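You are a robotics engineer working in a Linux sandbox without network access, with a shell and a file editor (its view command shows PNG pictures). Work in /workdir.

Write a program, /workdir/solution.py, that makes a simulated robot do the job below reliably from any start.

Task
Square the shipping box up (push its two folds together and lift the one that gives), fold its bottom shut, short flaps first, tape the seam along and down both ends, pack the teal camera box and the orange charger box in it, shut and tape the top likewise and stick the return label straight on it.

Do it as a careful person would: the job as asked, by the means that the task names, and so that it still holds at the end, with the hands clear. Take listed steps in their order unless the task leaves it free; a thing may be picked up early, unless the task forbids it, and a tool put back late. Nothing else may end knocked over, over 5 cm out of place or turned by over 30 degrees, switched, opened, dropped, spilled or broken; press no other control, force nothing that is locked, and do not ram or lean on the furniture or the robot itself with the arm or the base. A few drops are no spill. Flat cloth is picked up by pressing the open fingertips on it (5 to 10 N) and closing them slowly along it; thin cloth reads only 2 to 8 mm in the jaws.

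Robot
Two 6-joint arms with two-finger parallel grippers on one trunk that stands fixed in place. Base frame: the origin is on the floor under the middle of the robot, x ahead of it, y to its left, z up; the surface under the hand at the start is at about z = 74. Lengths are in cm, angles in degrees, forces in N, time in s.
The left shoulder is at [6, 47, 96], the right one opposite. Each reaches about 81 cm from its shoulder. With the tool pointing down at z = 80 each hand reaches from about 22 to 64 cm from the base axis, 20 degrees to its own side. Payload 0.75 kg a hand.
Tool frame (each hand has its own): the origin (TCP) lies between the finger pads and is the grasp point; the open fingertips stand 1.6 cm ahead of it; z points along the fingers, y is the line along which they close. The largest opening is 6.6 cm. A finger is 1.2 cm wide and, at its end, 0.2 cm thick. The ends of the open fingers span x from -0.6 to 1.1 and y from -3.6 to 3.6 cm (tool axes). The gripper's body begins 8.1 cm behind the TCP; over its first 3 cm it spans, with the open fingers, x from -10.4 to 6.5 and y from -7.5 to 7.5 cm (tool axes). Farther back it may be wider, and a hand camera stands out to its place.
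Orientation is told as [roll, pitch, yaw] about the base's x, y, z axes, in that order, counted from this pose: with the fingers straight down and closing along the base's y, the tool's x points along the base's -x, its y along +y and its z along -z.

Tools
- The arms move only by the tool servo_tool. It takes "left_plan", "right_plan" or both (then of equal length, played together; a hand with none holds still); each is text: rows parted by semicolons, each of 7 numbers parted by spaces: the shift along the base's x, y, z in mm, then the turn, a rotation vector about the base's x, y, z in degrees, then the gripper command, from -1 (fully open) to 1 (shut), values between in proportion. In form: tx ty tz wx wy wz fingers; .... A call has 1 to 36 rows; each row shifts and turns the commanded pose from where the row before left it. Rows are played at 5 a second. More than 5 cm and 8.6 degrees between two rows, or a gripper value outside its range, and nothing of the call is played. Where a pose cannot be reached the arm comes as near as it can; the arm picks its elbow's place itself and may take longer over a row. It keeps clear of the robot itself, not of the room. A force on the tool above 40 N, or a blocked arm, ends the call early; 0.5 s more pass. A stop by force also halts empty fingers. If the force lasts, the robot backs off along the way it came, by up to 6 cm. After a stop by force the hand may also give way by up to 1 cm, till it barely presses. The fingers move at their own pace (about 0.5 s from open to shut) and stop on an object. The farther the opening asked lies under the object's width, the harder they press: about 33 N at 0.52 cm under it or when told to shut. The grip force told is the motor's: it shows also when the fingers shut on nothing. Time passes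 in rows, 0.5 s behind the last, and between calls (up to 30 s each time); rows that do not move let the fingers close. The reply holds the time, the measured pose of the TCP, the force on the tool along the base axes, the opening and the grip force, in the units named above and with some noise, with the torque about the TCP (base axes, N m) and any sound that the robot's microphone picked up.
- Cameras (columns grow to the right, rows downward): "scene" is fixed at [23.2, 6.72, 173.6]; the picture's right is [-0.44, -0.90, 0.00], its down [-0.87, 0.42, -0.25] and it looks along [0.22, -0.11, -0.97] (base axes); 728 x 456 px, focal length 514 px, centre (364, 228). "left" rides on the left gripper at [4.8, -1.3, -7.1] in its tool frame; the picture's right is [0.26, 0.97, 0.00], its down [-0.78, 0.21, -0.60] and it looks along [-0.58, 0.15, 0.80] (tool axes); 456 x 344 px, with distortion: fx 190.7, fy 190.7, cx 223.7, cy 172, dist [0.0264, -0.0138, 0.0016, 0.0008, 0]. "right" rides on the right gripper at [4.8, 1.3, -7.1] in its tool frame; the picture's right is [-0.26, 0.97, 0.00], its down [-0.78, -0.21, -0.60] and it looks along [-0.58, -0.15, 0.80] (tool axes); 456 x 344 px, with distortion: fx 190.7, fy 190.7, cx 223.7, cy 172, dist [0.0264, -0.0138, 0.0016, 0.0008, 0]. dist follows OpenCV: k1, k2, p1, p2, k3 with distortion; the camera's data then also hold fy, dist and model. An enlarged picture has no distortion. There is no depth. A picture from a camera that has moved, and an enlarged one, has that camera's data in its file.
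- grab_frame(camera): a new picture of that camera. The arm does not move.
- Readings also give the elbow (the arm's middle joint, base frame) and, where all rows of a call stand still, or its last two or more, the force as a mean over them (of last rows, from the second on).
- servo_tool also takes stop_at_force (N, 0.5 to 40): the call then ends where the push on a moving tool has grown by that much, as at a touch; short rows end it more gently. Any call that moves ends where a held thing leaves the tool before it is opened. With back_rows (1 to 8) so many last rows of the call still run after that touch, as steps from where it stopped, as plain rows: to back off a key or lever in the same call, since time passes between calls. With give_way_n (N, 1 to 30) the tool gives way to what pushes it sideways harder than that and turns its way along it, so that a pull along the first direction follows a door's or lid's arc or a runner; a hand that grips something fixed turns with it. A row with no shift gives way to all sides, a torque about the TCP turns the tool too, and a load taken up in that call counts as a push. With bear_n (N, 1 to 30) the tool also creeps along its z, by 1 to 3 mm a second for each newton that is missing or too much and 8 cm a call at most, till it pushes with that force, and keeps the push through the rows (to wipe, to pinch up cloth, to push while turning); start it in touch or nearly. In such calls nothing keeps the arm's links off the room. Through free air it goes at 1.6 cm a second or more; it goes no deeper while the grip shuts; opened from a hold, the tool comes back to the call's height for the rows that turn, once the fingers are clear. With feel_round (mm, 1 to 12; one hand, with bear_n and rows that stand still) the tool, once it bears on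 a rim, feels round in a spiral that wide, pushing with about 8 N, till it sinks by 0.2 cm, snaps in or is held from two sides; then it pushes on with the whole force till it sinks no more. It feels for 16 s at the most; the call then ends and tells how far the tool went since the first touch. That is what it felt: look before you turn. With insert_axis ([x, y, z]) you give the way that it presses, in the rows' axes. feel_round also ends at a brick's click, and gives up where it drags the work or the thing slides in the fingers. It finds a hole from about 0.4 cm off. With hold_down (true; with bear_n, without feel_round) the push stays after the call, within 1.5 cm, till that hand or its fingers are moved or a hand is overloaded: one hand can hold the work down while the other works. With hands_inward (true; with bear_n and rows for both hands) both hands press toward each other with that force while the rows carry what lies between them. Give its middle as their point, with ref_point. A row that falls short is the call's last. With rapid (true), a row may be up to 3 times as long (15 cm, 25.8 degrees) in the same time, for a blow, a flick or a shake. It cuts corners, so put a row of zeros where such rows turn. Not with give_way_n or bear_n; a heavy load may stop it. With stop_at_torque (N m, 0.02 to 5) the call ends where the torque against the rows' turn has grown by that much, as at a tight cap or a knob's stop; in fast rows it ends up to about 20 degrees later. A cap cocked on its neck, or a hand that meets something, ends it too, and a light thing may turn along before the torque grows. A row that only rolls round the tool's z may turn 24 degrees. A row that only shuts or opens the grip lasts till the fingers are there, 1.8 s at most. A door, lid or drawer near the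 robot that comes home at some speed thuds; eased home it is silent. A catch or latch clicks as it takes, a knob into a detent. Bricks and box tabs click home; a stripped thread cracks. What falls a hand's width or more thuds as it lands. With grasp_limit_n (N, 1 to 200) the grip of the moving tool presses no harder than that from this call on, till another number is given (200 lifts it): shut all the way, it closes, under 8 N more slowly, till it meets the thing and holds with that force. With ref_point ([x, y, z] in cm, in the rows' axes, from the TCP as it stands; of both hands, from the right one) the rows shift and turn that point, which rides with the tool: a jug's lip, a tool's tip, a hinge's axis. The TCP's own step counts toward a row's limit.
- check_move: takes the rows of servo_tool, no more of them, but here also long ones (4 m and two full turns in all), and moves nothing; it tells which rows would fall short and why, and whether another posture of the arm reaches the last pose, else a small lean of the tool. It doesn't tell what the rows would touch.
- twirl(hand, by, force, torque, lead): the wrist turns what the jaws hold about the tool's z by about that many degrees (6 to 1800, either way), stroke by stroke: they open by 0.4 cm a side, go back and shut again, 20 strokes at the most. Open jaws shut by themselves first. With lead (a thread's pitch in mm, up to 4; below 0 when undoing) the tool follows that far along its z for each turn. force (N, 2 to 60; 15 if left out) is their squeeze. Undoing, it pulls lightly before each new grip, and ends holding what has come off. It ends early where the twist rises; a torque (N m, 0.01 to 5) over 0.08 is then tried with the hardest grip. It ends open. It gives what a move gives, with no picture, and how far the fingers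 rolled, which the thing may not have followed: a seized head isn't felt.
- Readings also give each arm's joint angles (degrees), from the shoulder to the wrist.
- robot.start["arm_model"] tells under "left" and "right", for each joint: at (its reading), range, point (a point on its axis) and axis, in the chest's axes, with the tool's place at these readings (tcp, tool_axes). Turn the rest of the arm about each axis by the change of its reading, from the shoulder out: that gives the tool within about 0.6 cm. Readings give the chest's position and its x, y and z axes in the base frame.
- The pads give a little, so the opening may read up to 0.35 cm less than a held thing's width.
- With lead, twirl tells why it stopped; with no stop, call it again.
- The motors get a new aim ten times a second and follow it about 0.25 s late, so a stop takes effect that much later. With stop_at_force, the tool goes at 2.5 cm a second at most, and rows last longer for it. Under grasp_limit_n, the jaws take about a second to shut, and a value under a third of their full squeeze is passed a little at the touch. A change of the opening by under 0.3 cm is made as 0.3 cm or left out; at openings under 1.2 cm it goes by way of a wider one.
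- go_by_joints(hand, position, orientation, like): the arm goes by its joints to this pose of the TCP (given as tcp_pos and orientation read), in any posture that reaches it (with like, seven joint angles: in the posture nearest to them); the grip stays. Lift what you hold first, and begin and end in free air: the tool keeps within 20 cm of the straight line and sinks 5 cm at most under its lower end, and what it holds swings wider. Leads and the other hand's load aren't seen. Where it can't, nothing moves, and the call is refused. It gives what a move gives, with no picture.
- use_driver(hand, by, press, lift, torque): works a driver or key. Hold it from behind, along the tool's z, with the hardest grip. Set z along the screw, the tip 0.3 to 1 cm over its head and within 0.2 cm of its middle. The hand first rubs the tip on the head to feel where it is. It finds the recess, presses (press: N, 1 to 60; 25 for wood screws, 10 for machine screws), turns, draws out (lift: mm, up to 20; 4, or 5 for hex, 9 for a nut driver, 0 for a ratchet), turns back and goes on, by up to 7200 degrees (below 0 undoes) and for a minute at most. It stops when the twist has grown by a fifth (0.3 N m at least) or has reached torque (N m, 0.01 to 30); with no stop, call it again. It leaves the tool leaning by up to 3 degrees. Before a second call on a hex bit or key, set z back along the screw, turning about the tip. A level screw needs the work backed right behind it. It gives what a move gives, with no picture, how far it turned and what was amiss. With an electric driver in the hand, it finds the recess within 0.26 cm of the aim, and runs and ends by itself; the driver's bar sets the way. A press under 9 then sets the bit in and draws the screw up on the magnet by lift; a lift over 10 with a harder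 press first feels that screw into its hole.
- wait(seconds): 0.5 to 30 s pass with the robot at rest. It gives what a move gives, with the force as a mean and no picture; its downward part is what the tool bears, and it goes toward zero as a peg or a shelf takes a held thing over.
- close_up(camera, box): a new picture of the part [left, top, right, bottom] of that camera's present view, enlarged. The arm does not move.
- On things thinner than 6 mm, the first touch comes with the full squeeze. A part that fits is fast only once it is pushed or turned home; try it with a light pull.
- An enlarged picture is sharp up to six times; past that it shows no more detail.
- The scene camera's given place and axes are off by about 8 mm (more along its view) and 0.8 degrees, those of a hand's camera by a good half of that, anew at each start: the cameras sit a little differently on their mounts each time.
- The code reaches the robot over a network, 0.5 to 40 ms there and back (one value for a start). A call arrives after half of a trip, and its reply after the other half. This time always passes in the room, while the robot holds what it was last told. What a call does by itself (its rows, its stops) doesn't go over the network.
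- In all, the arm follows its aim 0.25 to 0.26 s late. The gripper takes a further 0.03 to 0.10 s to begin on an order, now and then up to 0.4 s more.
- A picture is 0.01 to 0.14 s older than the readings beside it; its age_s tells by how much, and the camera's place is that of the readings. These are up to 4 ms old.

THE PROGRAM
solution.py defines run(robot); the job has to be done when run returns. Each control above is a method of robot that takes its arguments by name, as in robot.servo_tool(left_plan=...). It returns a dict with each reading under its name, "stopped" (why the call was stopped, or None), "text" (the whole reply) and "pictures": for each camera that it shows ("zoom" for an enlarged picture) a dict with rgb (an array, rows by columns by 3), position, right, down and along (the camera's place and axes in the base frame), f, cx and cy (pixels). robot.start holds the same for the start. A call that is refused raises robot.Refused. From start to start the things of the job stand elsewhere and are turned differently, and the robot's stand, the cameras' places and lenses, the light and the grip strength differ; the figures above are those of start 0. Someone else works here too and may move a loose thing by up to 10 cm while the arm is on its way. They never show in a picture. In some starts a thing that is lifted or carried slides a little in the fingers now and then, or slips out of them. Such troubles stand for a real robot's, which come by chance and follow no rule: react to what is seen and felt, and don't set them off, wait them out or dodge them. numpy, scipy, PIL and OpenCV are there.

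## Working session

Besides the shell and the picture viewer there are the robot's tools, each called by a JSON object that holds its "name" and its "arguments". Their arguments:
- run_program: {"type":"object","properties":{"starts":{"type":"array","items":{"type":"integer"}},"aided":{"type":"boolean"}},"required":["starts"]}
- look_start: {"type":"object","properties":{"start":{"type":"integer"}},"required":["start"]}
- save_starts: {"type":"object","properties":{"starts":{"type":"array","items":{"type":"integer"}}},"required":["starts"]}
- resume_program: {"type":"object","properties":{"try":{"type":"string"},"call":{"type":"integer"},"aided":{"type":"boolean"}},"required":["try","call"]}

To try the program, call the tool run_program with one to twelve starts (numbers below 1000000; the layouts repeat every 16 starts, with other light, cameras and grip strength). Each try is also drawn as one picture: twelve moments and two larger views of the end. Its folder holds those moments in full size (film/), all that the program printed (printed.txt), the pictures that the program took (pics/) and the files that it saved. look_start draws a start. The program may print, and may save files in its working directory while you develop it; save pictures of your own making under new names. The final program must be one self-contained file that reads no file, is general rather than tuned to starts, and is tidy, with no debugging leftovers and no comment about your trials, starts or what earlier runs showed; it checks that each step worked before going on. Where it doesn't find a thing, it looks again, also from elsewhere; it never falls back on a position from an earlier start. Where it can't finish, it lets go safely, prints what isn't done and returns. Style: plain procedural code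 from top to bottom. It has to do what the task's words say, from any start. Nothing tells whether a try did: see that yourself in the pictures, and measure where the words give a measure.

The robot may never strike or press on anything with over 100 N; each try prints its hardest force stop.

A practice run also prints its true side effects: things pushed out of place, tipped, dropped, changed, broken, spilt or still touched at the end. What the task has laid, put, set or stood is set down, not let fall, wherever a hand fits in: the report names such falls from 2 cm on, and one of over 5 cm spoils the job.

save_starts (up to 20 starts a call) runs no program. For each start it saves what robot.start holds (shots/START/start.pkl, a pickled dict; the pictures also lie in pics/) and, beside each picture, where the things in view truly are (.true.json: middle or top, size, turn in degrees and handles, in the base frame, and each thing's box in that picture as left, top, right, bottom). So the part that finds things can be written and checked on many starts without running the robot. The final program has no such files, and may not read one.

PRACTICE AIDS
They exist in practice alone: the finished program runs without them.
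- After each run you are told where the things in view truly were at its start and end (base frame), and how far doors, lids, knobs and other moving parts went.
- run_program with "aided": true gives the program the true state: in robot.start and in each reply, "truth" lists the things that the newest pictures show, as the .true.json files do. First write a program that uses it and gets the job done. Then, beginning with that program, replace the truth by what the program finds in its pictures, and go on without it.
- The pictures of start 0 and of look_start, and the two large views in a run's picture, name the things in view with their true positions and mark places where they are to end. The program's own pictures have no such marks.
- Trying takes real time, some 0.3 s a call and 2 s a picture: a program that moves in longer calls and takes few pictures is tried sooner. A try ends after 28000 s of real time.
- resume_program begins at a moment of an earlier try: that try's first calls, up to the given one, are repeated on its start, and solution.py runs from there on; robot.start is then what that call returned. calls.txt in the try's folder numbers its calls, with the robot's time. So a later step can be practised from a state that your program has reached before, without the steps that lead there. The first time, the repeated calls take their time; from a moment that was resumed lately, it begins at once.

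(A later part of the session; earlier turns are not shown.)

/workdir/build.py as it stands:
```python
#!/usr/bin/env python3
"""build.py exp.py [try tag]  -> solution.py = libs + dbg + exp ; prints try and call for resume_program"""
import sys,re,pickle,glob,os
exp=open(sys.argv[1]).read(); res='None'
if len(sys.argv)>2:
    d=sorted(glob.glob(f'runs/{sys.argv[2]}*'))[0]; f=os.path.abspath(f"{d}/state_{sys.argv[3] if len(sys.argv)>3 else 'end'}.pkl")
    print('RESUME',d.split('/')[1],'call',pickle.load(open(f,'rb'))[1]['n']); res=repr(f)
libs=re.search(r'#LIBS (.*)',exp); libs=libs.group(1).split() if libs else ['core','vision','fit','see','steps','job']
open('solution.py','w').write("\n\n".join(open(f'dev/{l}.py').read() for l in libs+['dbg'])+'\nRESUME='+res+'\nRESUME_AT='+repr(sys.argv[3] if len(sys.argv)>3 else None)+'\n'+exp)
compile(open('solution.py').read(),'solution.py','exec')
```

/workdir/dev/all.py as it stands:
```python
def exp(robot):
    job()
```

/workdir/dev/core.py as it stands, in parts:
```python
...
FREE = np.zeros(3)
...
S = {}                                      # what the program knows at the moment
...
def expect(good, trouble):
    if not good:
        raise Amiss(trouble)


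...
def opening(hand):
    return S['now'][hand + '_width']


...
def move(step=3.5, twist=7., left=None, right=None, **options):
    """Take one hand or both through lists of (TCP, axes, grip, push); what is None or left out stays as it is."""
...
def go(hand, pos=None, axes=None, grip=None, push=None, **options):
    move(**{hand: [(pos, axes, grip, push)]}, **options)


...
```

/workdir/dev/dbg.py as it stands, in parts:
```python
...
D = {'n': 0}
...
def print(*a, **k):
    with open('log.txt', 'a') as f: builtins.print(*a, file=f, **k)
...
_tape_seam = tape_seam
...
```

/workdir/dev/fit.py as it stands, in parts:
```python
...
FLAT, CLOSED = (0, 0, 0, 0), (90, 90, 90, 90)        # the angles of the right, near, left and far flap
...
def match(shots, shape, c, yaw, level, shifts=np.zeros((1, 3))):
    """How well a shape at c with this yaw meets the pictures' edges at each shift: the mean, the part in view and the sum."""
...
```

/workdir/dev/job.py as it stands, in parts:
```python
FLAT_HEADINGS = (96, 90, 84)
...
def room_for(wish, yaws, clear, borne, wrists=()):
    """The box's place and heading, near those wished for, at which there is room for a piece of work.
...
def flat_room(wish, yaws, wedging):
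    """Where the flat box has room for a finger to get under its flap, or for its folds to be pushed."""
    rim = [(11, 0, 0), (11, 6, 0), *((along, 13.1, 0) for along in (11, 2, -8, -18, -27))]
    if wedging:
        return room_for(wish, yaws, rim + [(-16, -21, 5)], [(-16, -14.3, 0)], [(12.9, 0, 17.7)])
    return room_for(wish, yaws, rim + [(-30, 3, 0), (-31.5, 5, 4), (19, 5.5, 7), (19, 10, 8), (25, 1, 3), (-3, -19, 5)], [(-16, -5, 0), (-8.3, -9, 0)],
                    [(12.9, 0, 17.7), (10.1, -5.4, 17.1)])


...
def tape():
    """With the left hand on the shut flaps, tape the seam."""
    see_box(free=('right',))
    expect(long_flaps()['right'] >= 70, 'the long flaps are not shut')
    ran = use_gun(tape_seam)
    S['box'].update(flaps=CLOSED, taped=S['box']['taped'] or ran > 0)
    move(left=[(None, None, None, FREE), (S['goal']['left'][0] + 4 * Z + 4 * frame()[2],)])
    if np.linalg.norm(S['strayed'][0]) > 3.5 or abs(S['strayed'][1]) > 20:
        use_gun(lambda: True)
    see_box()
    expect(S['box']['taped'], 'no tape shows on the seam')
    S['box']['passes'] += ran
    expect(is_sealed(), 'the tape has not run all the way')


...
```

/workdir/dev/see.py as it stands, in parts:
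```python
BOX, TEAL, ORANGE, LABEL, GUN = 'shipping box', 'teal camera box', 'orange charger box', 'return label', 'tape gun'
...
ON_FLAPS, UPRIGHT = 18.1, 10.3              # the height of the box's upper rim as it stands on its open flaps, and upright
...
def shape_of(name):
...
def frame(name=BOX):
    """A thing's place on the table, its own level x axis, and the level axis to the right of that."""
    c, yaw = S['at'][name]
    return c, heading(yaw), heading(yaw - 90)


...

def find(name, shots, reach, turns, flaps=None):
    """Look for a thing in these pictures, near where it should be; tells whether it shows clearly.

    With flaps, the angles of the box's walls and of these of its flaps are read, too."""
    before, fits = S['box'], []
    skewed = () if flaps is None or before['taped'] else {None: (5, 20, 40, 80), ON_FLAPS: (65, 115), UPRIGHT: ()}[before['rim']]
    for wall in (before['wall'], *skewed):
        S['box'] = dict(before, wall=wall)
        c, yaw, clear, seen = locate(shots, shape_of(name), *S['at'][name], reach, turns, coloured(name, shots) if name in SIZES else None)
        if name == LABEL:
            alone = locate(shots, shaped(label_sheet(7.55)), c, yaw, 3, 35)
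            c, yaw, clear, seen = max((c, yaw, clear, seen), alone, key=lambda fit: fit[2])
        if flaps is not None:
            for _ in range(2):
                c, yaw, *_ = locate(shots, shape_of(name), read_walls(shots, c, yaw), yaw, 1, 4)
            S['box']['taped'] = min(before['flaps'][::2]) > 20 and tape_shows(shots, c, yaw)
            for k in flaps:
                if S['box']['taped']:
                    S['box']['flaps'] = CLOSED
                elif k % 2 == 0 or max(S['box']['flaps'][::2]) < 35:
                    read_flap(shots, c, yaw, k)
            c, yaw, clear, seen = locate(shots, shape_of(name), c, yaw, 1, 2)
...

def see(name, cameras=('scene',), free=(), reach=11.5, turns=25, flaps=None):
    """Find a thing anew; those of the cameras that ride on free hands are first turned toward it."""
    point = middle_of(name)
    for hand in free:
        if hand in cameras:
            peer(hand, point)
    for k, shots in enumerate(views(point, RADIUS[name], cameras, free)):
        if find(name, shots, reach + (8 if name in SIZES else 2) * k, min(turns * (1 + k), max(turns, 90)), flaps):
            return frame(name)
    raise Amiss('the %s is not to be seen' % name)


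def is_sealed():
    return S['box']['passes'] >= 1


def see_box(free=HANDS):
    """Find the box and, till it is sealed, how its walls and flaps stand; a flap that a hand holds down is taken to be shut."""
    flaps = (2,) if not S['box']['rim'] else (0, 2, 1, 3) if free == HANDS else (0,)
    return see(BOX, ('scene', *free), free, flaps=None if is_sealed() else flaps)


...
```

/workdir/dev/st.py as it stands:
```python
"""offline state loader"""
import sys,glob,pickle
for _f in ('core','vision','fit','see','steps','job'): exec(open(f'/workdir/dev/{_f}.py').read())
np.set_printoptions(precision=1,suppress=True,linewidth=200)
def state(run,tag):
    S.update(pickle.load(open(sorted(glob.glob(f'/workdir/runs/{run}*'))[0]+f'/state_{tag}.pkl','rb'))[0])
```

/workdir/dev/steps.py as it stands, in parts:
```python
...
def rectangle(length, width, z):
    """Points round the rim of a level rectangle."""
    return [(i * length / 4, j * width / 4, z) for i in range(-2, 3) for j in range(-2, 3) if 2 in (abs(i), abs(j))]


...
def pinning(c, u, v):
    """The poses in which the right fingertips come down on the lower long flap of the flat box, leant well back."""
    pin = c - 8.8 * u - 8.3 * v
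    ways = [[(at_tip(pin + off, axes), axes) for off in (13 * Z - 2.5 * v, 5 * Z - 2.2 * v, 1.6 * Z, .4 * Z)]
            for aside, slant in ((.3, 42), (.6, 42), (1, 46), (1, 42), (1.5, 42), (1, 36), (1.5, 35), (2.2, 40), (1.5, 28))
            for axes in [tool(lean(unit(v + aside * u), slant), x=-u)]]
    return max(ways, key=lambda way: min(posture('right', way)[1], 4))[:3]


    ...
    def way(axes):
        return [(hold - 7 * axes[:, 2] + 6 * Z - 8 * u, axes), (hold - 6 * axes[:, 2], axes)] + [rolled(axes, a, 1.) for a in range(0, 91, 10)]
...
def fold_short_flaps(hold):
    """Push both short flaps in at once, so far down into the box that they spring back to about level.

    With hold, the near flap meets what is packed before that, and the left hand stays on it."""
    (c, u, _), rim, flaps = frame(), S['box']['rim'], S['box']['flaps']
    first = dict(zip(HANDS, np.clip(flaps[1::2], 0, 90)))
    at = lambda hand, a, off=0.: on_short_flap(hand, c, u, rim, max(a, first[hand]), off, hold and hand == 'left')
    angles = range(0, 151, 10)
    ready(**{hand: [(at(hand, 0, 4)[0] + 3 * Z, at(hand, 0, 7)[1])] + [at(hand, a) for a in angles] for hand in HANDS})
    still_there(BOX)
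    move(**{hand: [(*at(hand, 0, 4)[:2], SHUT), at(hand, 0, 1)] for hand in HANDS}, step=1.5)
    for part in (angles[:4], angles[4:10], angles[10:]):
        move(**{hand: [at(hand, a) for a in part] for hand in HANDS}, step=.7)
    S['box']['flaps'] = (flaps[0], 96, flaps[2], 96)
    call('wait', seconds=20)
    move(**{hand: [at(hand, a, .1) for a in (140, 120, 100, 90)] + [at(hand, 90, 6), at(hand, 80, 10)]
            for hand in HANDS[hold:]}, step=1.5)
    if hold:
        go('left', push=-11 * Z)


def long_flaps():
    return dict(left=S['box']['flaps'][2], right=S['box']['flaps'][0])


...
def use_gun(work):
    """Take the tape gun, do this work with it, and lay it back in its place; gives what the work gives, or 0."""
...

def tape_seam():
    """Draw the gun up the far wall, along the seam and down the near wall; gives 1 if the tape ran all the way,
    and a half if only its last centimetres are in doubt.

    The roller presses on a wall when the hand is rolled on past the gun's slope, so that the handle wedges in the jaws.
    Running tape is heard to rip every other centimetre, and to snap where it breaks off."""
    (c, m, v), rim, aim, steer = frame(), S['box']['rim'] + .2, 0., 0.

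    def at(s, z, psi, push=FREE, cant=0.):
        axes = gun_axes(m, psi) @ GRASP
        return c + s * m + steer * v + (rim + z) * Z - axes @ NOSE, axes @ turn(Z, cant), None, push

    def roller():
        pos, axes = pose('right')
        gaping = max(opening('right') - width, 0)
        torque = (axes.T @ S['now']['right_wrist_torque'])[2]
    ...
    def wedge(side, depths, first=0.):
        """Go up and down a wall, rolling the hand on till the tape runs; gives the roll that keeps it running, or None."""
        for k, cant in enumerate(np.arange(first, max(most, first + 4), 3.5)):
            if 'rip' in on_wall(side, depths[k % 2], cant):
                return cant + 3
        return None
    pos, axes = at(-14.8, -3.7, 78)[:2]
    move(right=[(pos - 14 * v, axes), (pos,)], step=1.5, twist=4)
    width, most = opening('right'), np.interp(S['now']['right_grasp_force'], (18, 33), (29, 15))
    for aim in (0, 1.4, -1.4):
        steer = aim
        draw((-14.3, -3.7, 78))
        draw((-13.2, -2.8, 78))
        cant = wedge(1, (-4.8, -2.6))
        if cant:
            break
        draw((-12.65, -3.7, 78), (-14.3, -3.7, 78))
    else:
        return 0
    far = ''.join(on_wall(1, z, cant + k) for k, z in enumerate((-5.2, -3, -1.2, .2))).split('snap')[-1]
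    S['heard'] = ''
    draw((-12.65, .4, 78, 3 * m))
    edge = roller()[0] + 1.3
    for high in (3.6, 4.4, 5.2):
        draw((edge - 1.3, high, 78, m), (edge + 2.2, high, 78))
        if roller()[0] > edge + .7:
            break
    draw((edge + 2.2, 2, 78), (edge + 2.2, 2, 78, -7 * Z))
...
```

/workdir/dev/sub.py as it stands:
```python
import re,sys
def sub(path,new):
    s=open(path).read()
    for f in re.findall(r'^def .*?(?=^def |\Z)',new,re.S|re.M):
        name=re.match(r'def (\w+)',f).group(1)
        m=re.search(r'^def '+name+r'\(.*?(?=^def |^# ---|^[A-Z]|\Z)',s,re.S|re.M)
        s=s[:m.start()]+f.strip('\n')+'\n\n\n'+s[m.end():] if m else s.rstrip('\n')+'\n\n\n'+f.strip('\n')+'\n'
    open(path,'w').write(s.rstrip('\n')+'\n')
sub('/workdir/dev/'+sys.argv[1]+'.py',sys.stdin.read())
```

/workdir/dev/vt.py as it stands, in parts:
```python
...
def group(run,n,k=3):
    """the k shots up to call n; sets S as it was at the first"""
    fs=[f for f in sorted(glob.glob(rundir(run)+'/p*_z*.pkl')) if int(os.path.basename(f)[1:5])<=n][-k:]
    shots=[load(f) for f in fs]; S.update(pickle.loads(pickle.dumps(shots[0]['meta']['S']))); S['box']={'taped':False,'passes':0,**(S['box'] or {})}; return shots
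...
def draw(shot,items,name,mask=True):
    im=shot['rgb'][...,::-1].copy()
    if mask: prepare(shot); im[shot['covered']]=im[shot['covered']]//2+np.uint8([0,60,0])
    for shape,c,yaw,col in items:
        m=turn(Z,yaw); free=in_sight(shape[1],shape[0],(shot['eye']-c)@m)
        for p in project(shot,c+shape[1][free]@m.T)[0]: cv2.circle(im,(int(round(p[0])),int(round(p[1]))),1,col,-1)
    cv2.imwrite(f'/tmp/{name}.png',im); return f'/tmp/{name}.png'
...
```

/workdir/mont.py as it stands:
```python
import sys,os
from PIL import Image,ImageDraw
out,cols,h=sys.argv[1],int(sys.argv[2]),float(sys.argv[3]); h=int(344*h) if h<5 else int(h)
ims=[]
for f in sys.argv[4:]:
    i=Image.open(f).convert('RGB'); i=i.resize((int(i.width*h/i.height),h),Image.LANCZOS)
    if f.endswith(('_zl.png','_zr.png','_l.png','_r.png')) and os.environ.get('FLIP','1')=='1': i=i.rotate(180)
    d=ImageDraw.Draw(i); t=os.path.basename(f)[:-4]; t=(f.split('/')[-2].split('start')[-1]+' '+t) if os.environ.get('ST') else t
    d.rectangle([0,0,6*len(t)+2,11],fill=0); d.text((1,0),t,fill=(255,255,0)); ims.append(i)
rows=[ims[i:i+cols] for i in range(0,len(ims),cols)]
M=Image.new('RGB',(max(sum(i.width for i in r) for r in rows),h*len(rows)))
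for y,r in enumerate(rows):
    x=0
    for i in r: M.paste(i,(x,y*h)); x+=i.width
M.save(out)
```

```bash
cd /workdir; cat dev/vt.py dev/t_v2.py; grep -n "saw\|MISS" runs/123_start19/log.txt | tail -16 | cut -c1-150; sed -n 1,209p dev/fit.py
```

```text
import sys,glob,json,pickle,time,os,re
for _f in ('core','vision','fit','see'): exec(open(f'/workdir/dev/{_f}.py').read())
np.set_printoptions(precision=2,suppress=True,linewidth=200)
def load(f):
    f=f[:-4]; s,m=pickle.load(open(f+'.pkl','rb')); s['rgb']=cv2.imread(f+'.png')[...,::-1].copy(); s['meta']=m; s['file']=f; s['n']=int(os.path.basename(f)[1:].split('_')[0]); return s
def rundir(p): return sorted(glob.glob(f'/workdir/runs/{p}*'))[0]
def group(run,n,k=3):
    """the k shots up to call n; sets S as it was at the first"""
    fs=[f for f in sorted(glob.glob(rundir(run)+'/p*_z*.pkl')) if int(os.path.basename(f)[1:5])<=n][-k:]
    shots=[load(f) for f in fs]; S.update(pickle.loads(pickle.dumps(shots[0]['meta']['S']))); S['box']={'taped':False,'passes':0,**(S['box'] or {})}; return shots
def looks(run):
    for l in open(rundir(run)+'/log.txt'):
        m=re.match(r'\[(\d+)\] (saw|MISS) (\w+) (\w+) ',l)
        if m: yield int(m.group(1)),m.group(3),len(m.group(4)),l.strip()
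def draw(shot,items,name,mask=True):
    im=shot['rgb'][...,::-1].copy()
    if mask: prepare(shot); im[shot['covered']]=im[shot['covered']]//2+np.uint8([0,60,0])
    for shape,c,yaw,col in items:
        m=turn(Z,yaw); free=in_sight(shape[1],shape[0],(shot['eye']-c)@m)
        for p in project(shot,c+shape[1][free]@m.T)[0]: cv2.circle(im,(int(round(p[0])),int(round(p[1]))),1,col,-1)
    cv2.imwrite(f'/tmp/{name}.png',im); return f'/tmp/{name}.png'
def montage(fs,cols,sc): os.system(f'cd /workdir; FLIP=0 python3 mont.py pics/m.png {cols} {sc} '+' '.join(fs))
def overlay(shots,name=BOX,sc=.65):
    montage([draw(s,[(shape_of(name),*S['at'][name],(0,0,255))],'o%d'%i) for i,s in enumerate(shots)],3,sc)
exec(open('/workdir/dev/vt.py').read())
_l=locate
def locate(*a,**k):
    r=S['loc']=_l(*a,**k); return r
for run in sys.argv[1:]:
  run,*rng=run.split(':'); lo,hi=(list(map(int,rng))+[0,9999][len(rng):])
  for d in sorted(glob.glob(f'/workdir/runs/{run}*')):
    r=os.path.basename(d); print('==',r)
    for n,what,k,l in looks(r):
        if what=='shipping' and k<=3 and lo<=n<=hi:
            shots=group(r,n,k); t=time.process_time(); ok=find(BOX,shots,11.5,25,True); c,yaw,q,seen=S['loc']
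            print(n,ok,c[:2].round(1),round(yaw),'q=%.2f'%q,'w%.0f'%S['box']['wall'],[int(a) for a in S['box']['flaps']],'%.1fs'%(time.process_time()-t),'| was',l.split(' ',4)[4].replace('tilt=','t'))
45:[471] saw tape sr 49.3 -45.7 16 q=0.40/0.95  | T 49.6 -44.9 76.9 yaw=16.0 tilt=0
46:[478] saw shipping slr 44.5 -11.0 173 q=0.19/0.93 w65 f54 90 12 90 | T c=40.5 -17.3 87.1 yaw=-7 tilt=90 bF=53 bK=30 bL=87 bR=91 tF=1 wK=90 wL=90
48:[484] saw shipping slr 44.4 -11.0 173 q=0.19/0.91 w65 f54 90 12 90 | T c=40.5 -17.3 87.1 yaw=-7 tilt=90 bF=53 bK=30 bL=87 bR=91 tF=1 wK=90 wL=90
50:[498] MISS shipping s 43.8 -12.2 173 q=0.16/0.69 w65 f90 90 90 90 | T c=39.9 -18.6 87.1 yaw=-6 tilt=90 bF=90 bK=87 bL=90 bR=91 tF=6 tK=1 wK=90 wL=9
51:[505] saw shipping sr 43.7 -12.3 174 q=0.21/0.79 w65 f84 90 90 90 | T c=39.8 -18.6 87.1 yaw=-6 tilt=90 bF=90 bK=87 bL=90 bR=91 tF=6 tK=1 wK=90 wL=9
52:[509] saw tape sr 49.3 -45.9 17 q=0.41/1.00  | T 49.6 -44.9 76.9 yaw=16.0 tilt=0
54:[564] saw tape sr 50.8 -45.3 17 q=0.39/0.97  | T 51.2 -44.4 76.9 yaw=17.0 tilt=0
55:[572] MISS shipping slr 42.4 -24.0 174 q=0.09/0.89 w65 f90 90 90 90 | T c=40.1 -15.8 87.1 yaw=-5 tilt=90 bF=53 bK=30 bL=88 bR=91 wK=90 wL=90
56:[576] MISS shipping slrslr 37.3 -8.8 174 q=0.15/0.81 w65 f90 90 90 90 | T c=40.1 -15.8 87.1 yaw=-5 tilt=90 bF=53 bK=30 bL=88 bR=91 wK=90 wL=90
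57:[584] MISS shipping slrslrslr 42.6 -24.0 174 q=0.13/0.89 w65 f90 90 90 90 | T c=40.1 -15.8 87.1 yaw=-5 tilt=90 bF=53 bK=30 bL=88 bR=91 wK=90 wL=90
59:[592] MISS shipping slr 37.3 -8.8 174 q=0.13/0.79 w65 f90 90 90 90 | T c=40.1 -15.8 87.1 yaw=-5 tilt=90 bF=53 bK=30 bL=88 bR=91 wK=90 wL=90
60:[596] MISS shipping slrslr 42.5 -24.0 174 q=0.11/0.90 w65 f90 90 90 90 | T c=40.1 -15.8 87.1 yaw=-5 tilt=90 bF=53 bK=30 bL=88 bR=91 wK=90 wL=90
61:[604] MISS shipping slrslrslr 42.7 -24.0 174 q=0.13/0.89 w65 f90 90 90 90 | T c=40.1 -15.8 87.1 yaw=-5 tilt=90 bF=53 bK=30 bL=88 bR=91 wK=90 wL=90
63:[612] MISS shipping slr 42.4 -24.0 174 q=0.10/0.90 w65 f90 90 90 90 | T c=40.1 -15.8 87.1 yaw=-5 tilt=90 bF=53 bK=30 bL=88 bR=91 wK=90 wL=90
64:[616] MISS shipping slrslr 42.4 -24.0 174 q=0.11/0.90 w65 f90 90 90 90 | T c=40.1 -15.8 87.1 yaw=-5 tilt=90 bF=53 bK=30 bL=88 bR=91 wK=90 wL=90
65:[624] MISS shipping slrslrslr 42.6 -24.0 174 q=0.12/0.89 w65 f90 90 90 90 | T c=40.1 -15.8 87.1 yaw=-5 tilt=90 bF=53 bK=30 bL=88 bR=91 wK=90 wL=90
TOLERANCES = (.8, .35, .12)                 # how far from its place an edge still counts, from coarse to fine
SLOPES = 16
FLAT, CLOSED = (0, 0, 0, 0), (90, 90, 90, 90)        # the angles of the right, near, left and far flap


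# ---------------------------------------------------------------- finding shapes by their edges

def arms_in(shot):
    """Which pixels the arms cover."""
    covered = np.zeros(shot['rgb'].shape[:2], np.uint8)
    for hand, (q, width) in shot['arms'].items():
        points, _, tcp, axes = chain(hand, q + S['offset'][hand])
        links = [(points[0], points[2], 6, 5), (points[2], points[3], 5, 4.5), (points[3], tcp - 11 * axes[:, 2], 4.5, 4)]
        parts = [((0, side * (width / 2 + .2), TIP), (0, side * (width / 2 + 1.8), -7), .7, 2.2) for side in (1, -1)]
        parts += [((0, -7, -9.5), (0, 7, -9.5), 2.5, 2.5), ((-8.5, 0, -9.5), (5, 0, -8.5), 3, 2.5)]
        for a, b, first, last in links + [(tcp + axes @ a, tcp + axes @ b, *radii) for a, b, *radii in parts]:
            for pixel, depth, radius in zip(*project(shot, np.linspace(a, b, 16)), np.linspace(first, last, 16)):
                if depth > radius + 1:
                    cv2.circle(covered, tuple(map(int, pixel)), int(radius * shot['f'] / depth), 1, -1)
    covered[[0, -1]] = covered[:, [0, -1]] = 1
    return covered > 0


def prepare(shot):
    """Work out how clearly an edge of each slope passes each pixel, for each tolerance."""
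    if 'edges' in shot:
        return
    red, green, blue = np.moveaxis(np.log(shot['rgb'].astype(np.float32) + 15), -1, 0)
    layers = shot['layers'] = np.dstack([(red + green + blue) / 3, red - blue, green - (red + blue) / 2])
    y, x = np.mgrid[-9:10, -9:10]
    strengths = []
    for k in range(SLOPES):
        a = 180 * k / SLOPES
        along, across = x * cos(a) + y * sin(a), y * cos(a) - x * sin(a)
        kernel = across * np.exp(-across ** 2 / 2.4 - along ** 2 / 28)
        strengths.append(np.linalg.norm(cv2.filter2D(layers, -1, kernel / np.abs(kernel).sum()), axis=2))
    shot['covered'], shot['edges'] = arms_in(shot), np.zeros((len(TOLERANCES), *np.shape(strengths)), np.float16)
    grain = np.median(strengths[0][~shot['covered']]) if not shot['covered'].all() else 1.
    for k, strength in enumerate(strengths):
        clear = np.maximum(strength - .7 * strengths[k - SLOPES // 2], 0)
        clear = (clear / (clear + max(4 * grain, .012)) * ~shot['covered']).astype(np.float32)
        for level, tolerance in enumerate(TOLERANCES):
            size = tolerance * shot['scale']
            wide = cv2.GaussianBlur(cv2.dilate(clear, np.ones((2 * int(.7 * size) + 1,) * 2)), (0, 0), .6 * size)
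            shot['edges'][level, k] = (wide - cv2.blur(wide, (int(4 * shot['scale']) + 1,) * 2)) * ~shot['covered']


def pixels_of(shot, points):
    """Rows and columns; what lies outside the picture falls on its rim, which counts as covered."""
    return np.moveaxis(np.clip(np.round(project(shot, points)[0][..., ::-1]), 0, np.array(shot['rgb'].shape[:2]) - 1).astype(int), -1, 0)


def colours(shot, points):
    """Brightness, redness and greenness at these points, on a log scale; nan where they aren't in view."""
    prepare(shot)
    y, x = pixels_of(shot, points)
    return np.where(shot['covered'][y, x, None], np.nan, shot['layers'][y, x])


def outline(faces):
    """Points along the rims of these flat faces, each with the way that its rim runs."""
    starts = np.concatenate(faces)
    runs = np.concatenate([np.roll(face, -1, 0) for face in faces]) - starts
    lengths = np.linalg.norm(runs, axis=1)
    counts = np.maximum(np.round(lengths / .9), 1).astype(int)
    rim = np.repeat(np.arange(len(runs)), counts)
    points = starts[rim] + runs[rim] * np.concatenate([(np.arange(count) + .5) / count for count in counts])[:, None]
    once = np.unique(np.round(points, 1), axis=0, return_index=True)[1]
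    return points[once], (runs / lengths[:, None])[rim[once]]


def in_sight(points, screens, eye):
    """Which points none of the screens hides from this eye."""
    corners, into = screens
    here, there = (points - corners) @ into, (eye - corners) @ into
    behind = here[..., 2] * np.sign(there[..., 2]) < -.1
    crossing = here + (there - here) * (here[..., 2:] / (here[..., 2:] - there[..., 2:] + 1e-9))
    return ~(behind & (np.abs(crossing[..., 0] - .5) < .505) & (np.abs(crossing[..., 1] - .5) < .505)).any(0)


def match(shots, shape, c, yaw, level, shifts=np.zeros((1, 3))):
    """How well a shape at c with this yaw meets the pictures' edges at each shift: the mean, the part in view and the sum."""
    screens, points, ways = shape
    m, score, seen, count = turn(Z, yaw), 0., 0., 1e-9
    for shot in shots:
        prepare(shot)
        free = in_sight(points, screens, (shot['eye'] - c) @ m)
        here = c + points[free] @ m.T
        run = project(shot, here + .1 * ways[free] @ m.T)[0] - project(shot, here)[0]
        slopes = np.round(np.arctan2(run[:, 1], run[:, 0]) * SLOPES / np.pi).astype(int) % SLOPES
        weights = np.minimum(np.linalg.norm(run, axis=1) * 10 / shot['scale'], 1)
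        y, x = pixels_of(shot, here + shifts[:, None])
        usable = ~shot['covered'][y, x] * weights
        score, seen, count = score + (shot['edges'][level, slopes, y, x] * usable).sum(1), seen + usable.sum(1), count + weights.sum()
    return score / (.75 * seen + .25 * count), seen / count, score - .05 * seen


def without(shot, shape, c, yaw):
    """The picture with the edges of this shape covered up."""
    screens, points, _ = shape
    m, known = turn(Z, yaw), np.zeros(shot['covered'].shape, np.uint8)
    for pixel in project(shot, c + points[in_sight(points, screens, (shot['eye'] - c) @ m)] @ m.T)[0]:
        cv2.circle(known, tuple(map(int, np.clip(pixel, -99, 9999))), round(.55 * shot['scale']), 1, -1)
    return dict(shot, covered=shot['covered'] | (known > 0))


def grid(reach, step):
    ticks = np.arange(-round(reach / step), round(reach / step) + 1) * step
    return np.array([(x, y, 0) for x in ticks for y in ticks if math.hypot(x, y) < reach + step / 2])


def locate(shots, shape, c, yaw, reach, turns, allowed=None):
    """Where a shape stands, within reach of c and so many degrees of yaw: (c, yaw, how clearly it shows, the part in view)."""
    per_cm = math.degrees(1 / np.linalg.norm(shape[1][:, :2], axis=1).max())

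    def search(c, yaw, level, reach, turns):
        step = 1.25 * TOLERANCES[level]
        shifts, yaws = grid(reach, step), yaw + np.linspace(-turns, turns, 2 * round(turns / per_cm / step / 1.3) + 1)
        table = np.array([match(shots, shape, c, a, level, shifts)[0] for a in yaws])
        if allowed and not level:
            table -= ~allowed(c + shifts)
        while True:
            i, j = np.unravel_index(table.argmax(), table.shape)
            yield c + shifts[j], yaws[i], table[i, j]
            table[np.ix_(np.abs(yaws - yaws[i]) < 2 * per_cm, np.linalg.norm(shifts - shifts[j], axis=1) < 2)] = -1
    rough = search(c, yaw, 0, reach, turns)
    better = sorted((next(search(*next(rough)[:2], 1, 1.3, 1.2 * per_cm)) for _ in range(10)), key=lambda found: -found[2])
    c, yaw, _ = max((next(search(*found[:2], 2, .6, .6 * per_cm)) for found in better[:3]), key=lambda found: found[2])
    score, seen, _ = match(shots, shape, c, yaw, 2)
    return c, yaw, score[0], seen[0]


# ---------------------------------------------------------------- the things' shapes

def shaped(faces, marks=None):
    """A shape: its four-cornered faces as screens, each a corner and the mapping into its axes, and the outline of its marks."""
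    quads = np.reshape(faces, (-1, 4, 3))
    a, b = quads[:, 1] - quads[:, 0], quads[:, 3] - quads[:, 0]
    normals = np.cross(a, b)
    screens = quads[:, :1], np.linalg.inv(np.stack([a, b, normals / np.linalg.norm(normals, axis=1, keepdims=True)], axis=1))
    return (screens, *outline(faces if marks is None else marks))


def slab(x, y, z):
    """The top and the sides of a block that spans these ranges."""
    top = np.array([(x[0], y[0], z[1]), (x[1], y[0], z[1]), (x[1], y[1], z[1]), (x[0], y[1], z[1])], float)
    low = top - (z[1] - z[0]) * Z
    return [top] + [np.array([top[k - 1], top[k], low[k], low[k - 1]]) for k in range(4)]


def disc(x, y, z, radius):
    return np.array([(x + radius * cos(a), y + radius * sin(a), z) for a in np.arange(0, 360, 55 / radius)])


def carton(wall, near=FLAT, far=FLAT):
    """The box as it lies along x on its front wall: the walls from that one round by +x, then their flaps toward +y and -y."""
    side = 16.1 * (Z * sin(wall) - X * cos(wall))
    corners = np.array([-11.05 * X, 11.05 * X, 11.05 * X + side, -11.05 * X + side]) + .25 * Z
    ends = list(zip(corners, np.roll(corners, -1, 0)))
    faces = [np.array([a + 5.1 * Y, b + 5.1 * Y, b - 5.1 * Y, a - 5.1 * Y]) for a, b in ends]
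    for out, angles in ((Y, near), (-Y, far)):
        for (a, b), angle in zip(ends, angles):
            along = unit(b - a)
            a, b, leaf = a + .3 * along + 5.1 * out, b - .3 * along + 5.1 * out, 8 * (out * cos(angle) + np.cross(along, Y) * sin(angle))
            faces.append(np.array([a, b, b + leaf, a + leaf]))
    return faces


def box_faces(box):
    """The box's faces as it lies (rim None) or as it stands, about its middle, with its upper rim so high."""
    faces = carton(box['wall'], box['flaps'])
    if box['rim'] is None:
        return faces
    return [(face - np.mean(faces[:4], (0, 1))) @ turn(X, 90).T + (box['rim'] - 5) * Z for face in faces[:12 if box['rim'] > 15 else 8]]


def tape_edges(height):
    """The two edges of a strip of tape along x."""
    return [np.array([(-10.5, y, height), (10.5, y, height)]) for y in (-2.4, 2.4)]


def box_shape(box):
    """The box's shape, without the flaps that lie under others or under tape.

    On the shaded walls of the standing box, the crease of a flap that isn't bent hardly shows and is left out, too."""
    faces = box_faces(box)
    under = (4, 5, 6, 7) if box['taped'] else (5, 7) if min(box['flaps'][::2]) > 70 else ()
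    marks = [face for k, face in enumerate(faces) if k not in under] + (tape_edges(box['rim'] + .15) if box['taped'] else [])
    screens, points, ways = shaped(faces, marks)
    shown = np.ones(len(points), bool)
    for face, angle in zip(faces[4:], (*box['flaps'], *FLAT)):
        if box['rim'] and abs(angle) < 25:
            shown &= np.linalg.norm(np.cross(points - face[0], unit(face[1] - face[0])), axis=1) > .1
    return screens, points[shown], ways[shown]


def label_sheet(height):
    return slab((-5.7, 5.7), (-3.8, 3.8), (0, height))[:1]


def label_feeder():
    """The label, along x from its free end, on top of its feeder."""
    return shaped(label_sheet(7.55) + slab((-2.4, 8.2), (-5.9, 5.9), (0, 7.5)))


def tape_gun():
    """The gun as it lies on its side, its nose toward x."""
    handle = slab((-15.2, -2), (-3.2, -.2), (0, 3))[0]
    return shaped([], [disc(3.7, 1.1, 5.4, 5.4), disc(3.7, 1.1, 5.5, 3.7), disc(14.1, -4.9, 5.6, 1.2), handle])
```

```bash
cd /workdir; python3 - <<'E'
import re
def rep(f,a,b):
    s=open(f'dev/{f}.py').read(); assert s.count(a)==1,(f,a,s.count(a)); open(f'dev/{f}.py','w').write(s.replace(a,b))
rep('steps',"""            for aside, slant in ((.3, 42), (.6, 42), (1, 46), (1, 42), (1.5, 42), (1, 36), (1.5, 35), (2.2, 40), (1.5, 28))
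""","""            for aside, slant in ((.3, 42), (.6, 42), (1, 46), (.6, 36), (1, 42))
""")
rep('steps','''"""The poses in which the right fingertips come down on the lower long flap of the flat box, leant well back."""''','''"""The poses in which the right fingertips come down on the lower long flap of the flat box, leant back out of the upper flap's way."""''')
rep('steps','''    """Points round the rim of a level rectangle."""
    return [(i * length / 4, j * width / 4, z) for i in range(-2, 3) for j in range(-2, 3) if 2 in (abs(i), abs(j))]''','''    """Points all over a level rectangle."""
    return [(i * length / 4, j * width / 4, z) for i in range(-2, 3) for j in range(-2, 3)]''')
rep('job',"rim = [(11, 0, 0), (11, 6, 0), *((along, 13.1, 0) for along in (11, 2, -8, -18, -27))]","card = [(along, across, 0) for along in (11, 2, -8, -18, -27) for across in (0, 6.5, 13.1)]")
rep('job',"room_for(wish, yaws, rim + [(-16, -21, 5)]","room_for(wish, yaws, card + [(-16, -21, 5)]")
rep('job',"""    return room_for(wish, yaws, rim + [(-30, 3, 0), (-31.5, 5, 4), (19, 5.5, 7), (19, 10, 8), (25, 1, 3), (-3, -19, 5)], [(-16, -5, 0), (-8.3, -9, 0)],
                    [(12.9, 0, 17.7), (10.1, -5.4, 17.1)])""","""    return room_for(wish, yaws, card + [(-30, 3, 0), (-31.5, 5, 4), (19, 5.5, 7), (19, 10, 8), (25, 1, 3), (-3, -19, 5)],
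                    [(-16, -5, 0), (-8.3, -9, 0)], [(12.9, 0, 17.7), (10.1, -5.4, 17.1)])""")
rep('fit',"FLAT, CLOSED = (0, 0, 0, 0), (90, 90, 90, 90)        # the angles of the right, near, left and far flap","FLAT, SPRUNG, CLOSED = (0, 0, 0, 0), (54, 90, 30, 90), (90, 90, 90, 90)      # the angles of the right, near, left and far flap")
rep('see','''def find(name, shots,''','''def other_states(box, flaps):
    """How else the box may stand than is thought: with its walls skewed, or with long flaps that no hand holds sprung up."""
    if box['flaps'][1] < 86:
        return [dict(wall=wall) for wall in {None: (5, 20, 40, 80), ON_FLAPS: (65, 115), UPRIGHT: ()}[box['rim']]]
    return [dict(flaps=SPRUNG, taped=False)] if 2 in flaps else []


def find(name, shots,''')
rep('see','''    skewed = () if flaps is None or before['taped'] else {None: (5, 20, 40, 80), ON_FLAPS: (65, 115), UPRIGHT: ()}[before['rim']]
    for wall in (before['wall'], *skewed):
        S['box'] = dict(before, wall=wall)
''','''    for change in [{}] + (other_states(before, flaps) if flaps else []):
        S['box'] = {**before, **change}
''')
rep('see',"        if flaps is not None:\n            for _ in range(2):","        if flaps:\n            for _ in range(2):")
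rep('see',"def find(name, shots, reach, turns, flaps=None):","def find(name, shots, reach, turns, flaps=()):")
rep('see',"reach=11.5, turns=25, flaps=None):","reach=11.5, turns=25, flaps=()):")
rep('see',"flaps=None if is_sealed() else flaps)","flaps=() if is_sealed() else flaps)")
# tape
rep('steps','''def tape_seam():
    """Draw the gun up the far wall, along the seam and down the near wall; gives 1 if the tape ran all the way,
    and a half if only its last centimetres are in doubt.

    The roller presses on a wall when the hand is rolled on past the gun's slope, so that the handle wedges in the jaws.
    Running tape is heard to rip every other centimetre, and to snap where it breaks off."""
    (c, m, v), rim, aim, steer = frame(), S['box']['rim'] + .2, 0., 0.
''','''def tape_seam(aside):
    """Draw the gun up the far wall, along the seam and down the near wall, aiming so far to the left of it.

    Gives None if the tape doesn't catch, 1 if it ran all the way, a half if only its last centimetres are in doubt, else 0.
    The roller presses on a wall when the hand is rolled on past the gun's slope, so that the handle wedges in the jaws;
    in a weak grip that takes more roll, and the gun swings to the left meanwhile.
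    Running tape is heard to rip every other centimetre, and to snap where it breaks off."""
    (c, m, v), rim = frame(), S['box']['rim'] + .2
    most, swung = (np.interp(S['now']['right_grasp_force'], (18, 33), ends) for ends in ((29, 15), (1.25, 0)))
    aim = steer = aside - swung
''')
rep('steps','''    width, most = opening('right'), np.interp(S['now']['right_grasp_force'], (18, 33), (29, 15))
    for aim in (0, 1.4, -1.4):
        steer = aim
        draw((-14.3, -3.7, 78))
        draw((-13.2, -2.8, 78))
        cant = wedge(1, (-4.8, -2.6))
        if cant:
            break
        draw((-12.65, -3.7, 78), (-14.3, -3.7, 78))
    else:
        return 0
''','''    width = opening('right')
    draw((-14.3, -3.7, 78))
    draw((-13.2, -2.8, 78))
    cant = wedge(1, (-4.8, -2.6))
    if not cant:
        draw((-12.65, -3.7, 78), (-14.3, -3.7, 78))
        return None
''')
rep('steps','''    go('left', push=-11 * Z)
    draw((14, -1.5, 36), (13.2, -1.5, 36))''','''    go('left', push=-11 * Z)
    aim -= .3 * swung
    draw((14, -1.5, 36), (13.2, -1.5, 36))''')
rep('job','''    ran = use_gun(tape_seam)
    S['box'].update(flaps=CLOSED, taped=S['box']['taped'] or ran > 0)
''','''    for aside in (0, 1.4, -1.4):
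        ran = use_gun(lambda: tape_seam(aside))
        if ran is not None:
            break
    S['box'].update(flaps=CLOSED, taped=S['box']['taped'] or bool(ran))
''')
rep('job',"S['box']['passes'] += ran\n","S['box']['passes'] += ran or 0\n")
rep('dbg','''def tape_seam():
    D['heard'] = ''; ok = _tape_seam();''','''def tape_seam(aside):
    D['heard'] = ''; ok = _tape_seam(aside);''')
E
cat > /tmp/a.py <<'E'
exec(open('/workdir/dev/vt.py').read())
shots=group('123_start19',478,3); print(S['box'],S['at'][BOX])
print(find(BOX,shots,11.5,25,(0,2,1,3)),S['box'],S['at'][BOX],match(shots,shape_of(BOX),*S['at'][BOX],2)[0])
E
python3 /tmp/a.py
cat > /tmp/b.py <<'E'
exec(open('/workdir/dev/st.py').read())
for d in sorted(glob.glob('/workdir/runs/12[0-3]_*')):
    try: state(d.split('/')[-1]+'/../'+d.split('/')[-1],'loosen_creases')
    except Exception as e: continue
    a=flat_room((43.5, -3), FLAT_HEADINGS, False); b=flat_room(a[0][:2], (a[1], *FLAT_HEADINGS, 102, 108), True)
    old=[l.strip() for l in open(d+'/log.txt') if 'room ' in l and 'MARK' not in l][:2]
    print(d.split('/')[-1],a[0][:2],a[1],b[0][:2],b[1],old)
E
python3 /tmp/b.py
```

```text
{'taped': False, 'passes': 0, 'rim': 18.1, 'wall': np.float64(90.0), 'flaps': (90, 90, 90, 90)} (array([ 41.44, -12.35,  74.25]), np.float64(174.57360684554578))
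True {'taped': False, 'passes': 0, 'rim': 18.1, 'wall': np.float64(90.0), 'flaps': (51, 90, 30, 90)} (array([41.31, -9.47, 74.25]), np.float64(172.57360684554578)) [0.25]
120_start18 [ 40. -12.] 96 [ 40. -12.] 102 ['room 40.0 -12.0 96', 'room 40.0 -12.0 102']
120_start27 [42.  -5.5] 96 [42.  -5.5] 96 ['room 42.0 -5.5 96', 'room 42.0 -5.5 96']
120_start30 [43.5 -3. ] 96 [43.5 -3. ] 96 ['room 43.5 -3.0 96', 'room 43.5 -3.0 96']
120_start42 [43.5 -3. ] 90 [43.5 -3. ] 90 ['room 43.5 -3.0 90', 'room 43.5 -3.0 90']
121_start17 [43.5 -3. ] 96 [44. -3.] 102 ['room 43.5 -3.0 96', 'room 44.0 -3.0 102']
121_start21 [43.5 -3. ] 96 [43.5 -3. ] 96 ['room 43.5 -3.0 96', 'room 43.5 -3.0 96']
121_start22 [42.  -2.5] 96 [42.  -2.5] 96 ['room 42.0 -2.5 96', 'room 42.0 -2.5 96']
121_start29 [43.5 -3. ] 96 [43.5 -3. ] 96 ['room 43.5 -3.0 96', 'room 43.5 -3.0 96']
121_start3 [43.5 -3. ] 96 [43.5 -3. ] 96 ['room 43.5 -3.0 96', 'room 43.5 -3.0 96']
121_start7 [43.5 -3. ] 96 [43.5 -3. ] 96 ['room 43.5 -3.0 96', 'room 43.5 -3.0 96']
122_start24 [39.5 -1.5] 96 [36.5 -4.5] 108 ['room 39.5 -1.5 96', 'room 36.5 -4.5 108']
122_start25 [ 40.  -11.5] 90 [ 41.  -10.5] 90 ['room 40.0 -11.5 90', 'room 41.0 -10.5 90']
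122_start28 [43.5 -3. ] 96 [43.5 -3. ] 96 ['room 43.5 -3.0 96', 'room 43.5 -3.0 96']
122_start31 [40.5 -7. ] 96 [40.5 -7. ] 96 ['room 40.5 -7.0 96', 'room 40.5 -7.0 96']
122_start36 [43. -3.] 96 [43. -3.] 96 ['room 43.0 -3.0 96', 'room 43.0 -3.0 96']
122_start48 [41.5 -8. ] 96 [41.5 -8. ] 96 ['room 41.5 -8.0 96', 'room 41.5 -8.0 96']
123_start19 [43.5 -3. ] 96 [43.5 -3. ] 96 ['room 43.5 -3.0 96', 'room 43.5 -3.0 96']
123_start24 [39.5 -1.5] 96 [36.5 -4.5] 108 ['room 49.0 3.0 90', 'room 49.0 3.0 90']
123_start25 [ 40.  -11.5] 90 [ 41.  -10.5] 90 ['room 40.0 -11.5 90', 'room 41.0 -10.5 90']
123_start33 [43.5 -3. ] 96 [44. -3.] 102 ['room 43.5 -3.0 96', 'room 44.0 -3.0 102']
123_start38 [42. -2.] 96 [42. -2.] 96 ['room 42.0 -2.0 96', 'room 42.0 -2.0 96']
123_start45 [43.5 -3.5] 96 [43.5 -3.5] 96 ['room 43.5 -3.5 96', 'room 43.5 -3.5 96']
```

```bash
cd /workdir; python3 dev/sub.py job <<'E'
def tape():
    """With the left hand on the shut flaps, tape the seam; where the tape doesn't catch, take the gun anew and aim a little aside."""
    for aside in (0, 1.4, -1.4):
        see_box(free=('right',))
        expect(long_flaps()['right'] >= 70, 'the long flaps are not shut')
        ran = use_gun(lambda: tape_seam(aside))
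        if ran is not None:
            break
    S['box'].update(flaps=CLOSED, taped=S['box']['taped'] or bool(ran))
    move(left=[(None, None, None, FREE), (S['goal']['left'][0] + 4 * Z + 4 * frame()[2],)])
    if np.linalg.norm(S['strayed'][0]) > 3.5 or abs(S['strayed'][1]) > 20:
        use_gun(lambda: True)
    see_box()
    expect(S['box']['taped'], 'no tape shows on the seam')
    S['box']['passes'] += ran or 0
    expect(is_sealed(), 'the tape has not run all the way')
E
python3 build.py dev/all.py; ./d 24 25 19 | sed 's/\[0\] tape [01][^g]*grip 30//g' | cut -c1-600
```

```text
 24 t=1209      slide_flat/ slide_flat/ push_folds: L table 0.2 
 25 t=1192      slide_flat/ slide_flat/ crack_walls: R body 16.1; push_folds: L table 0.2 
 19 t=1133      slide_flat/ push_folds: L table 0.2 
```

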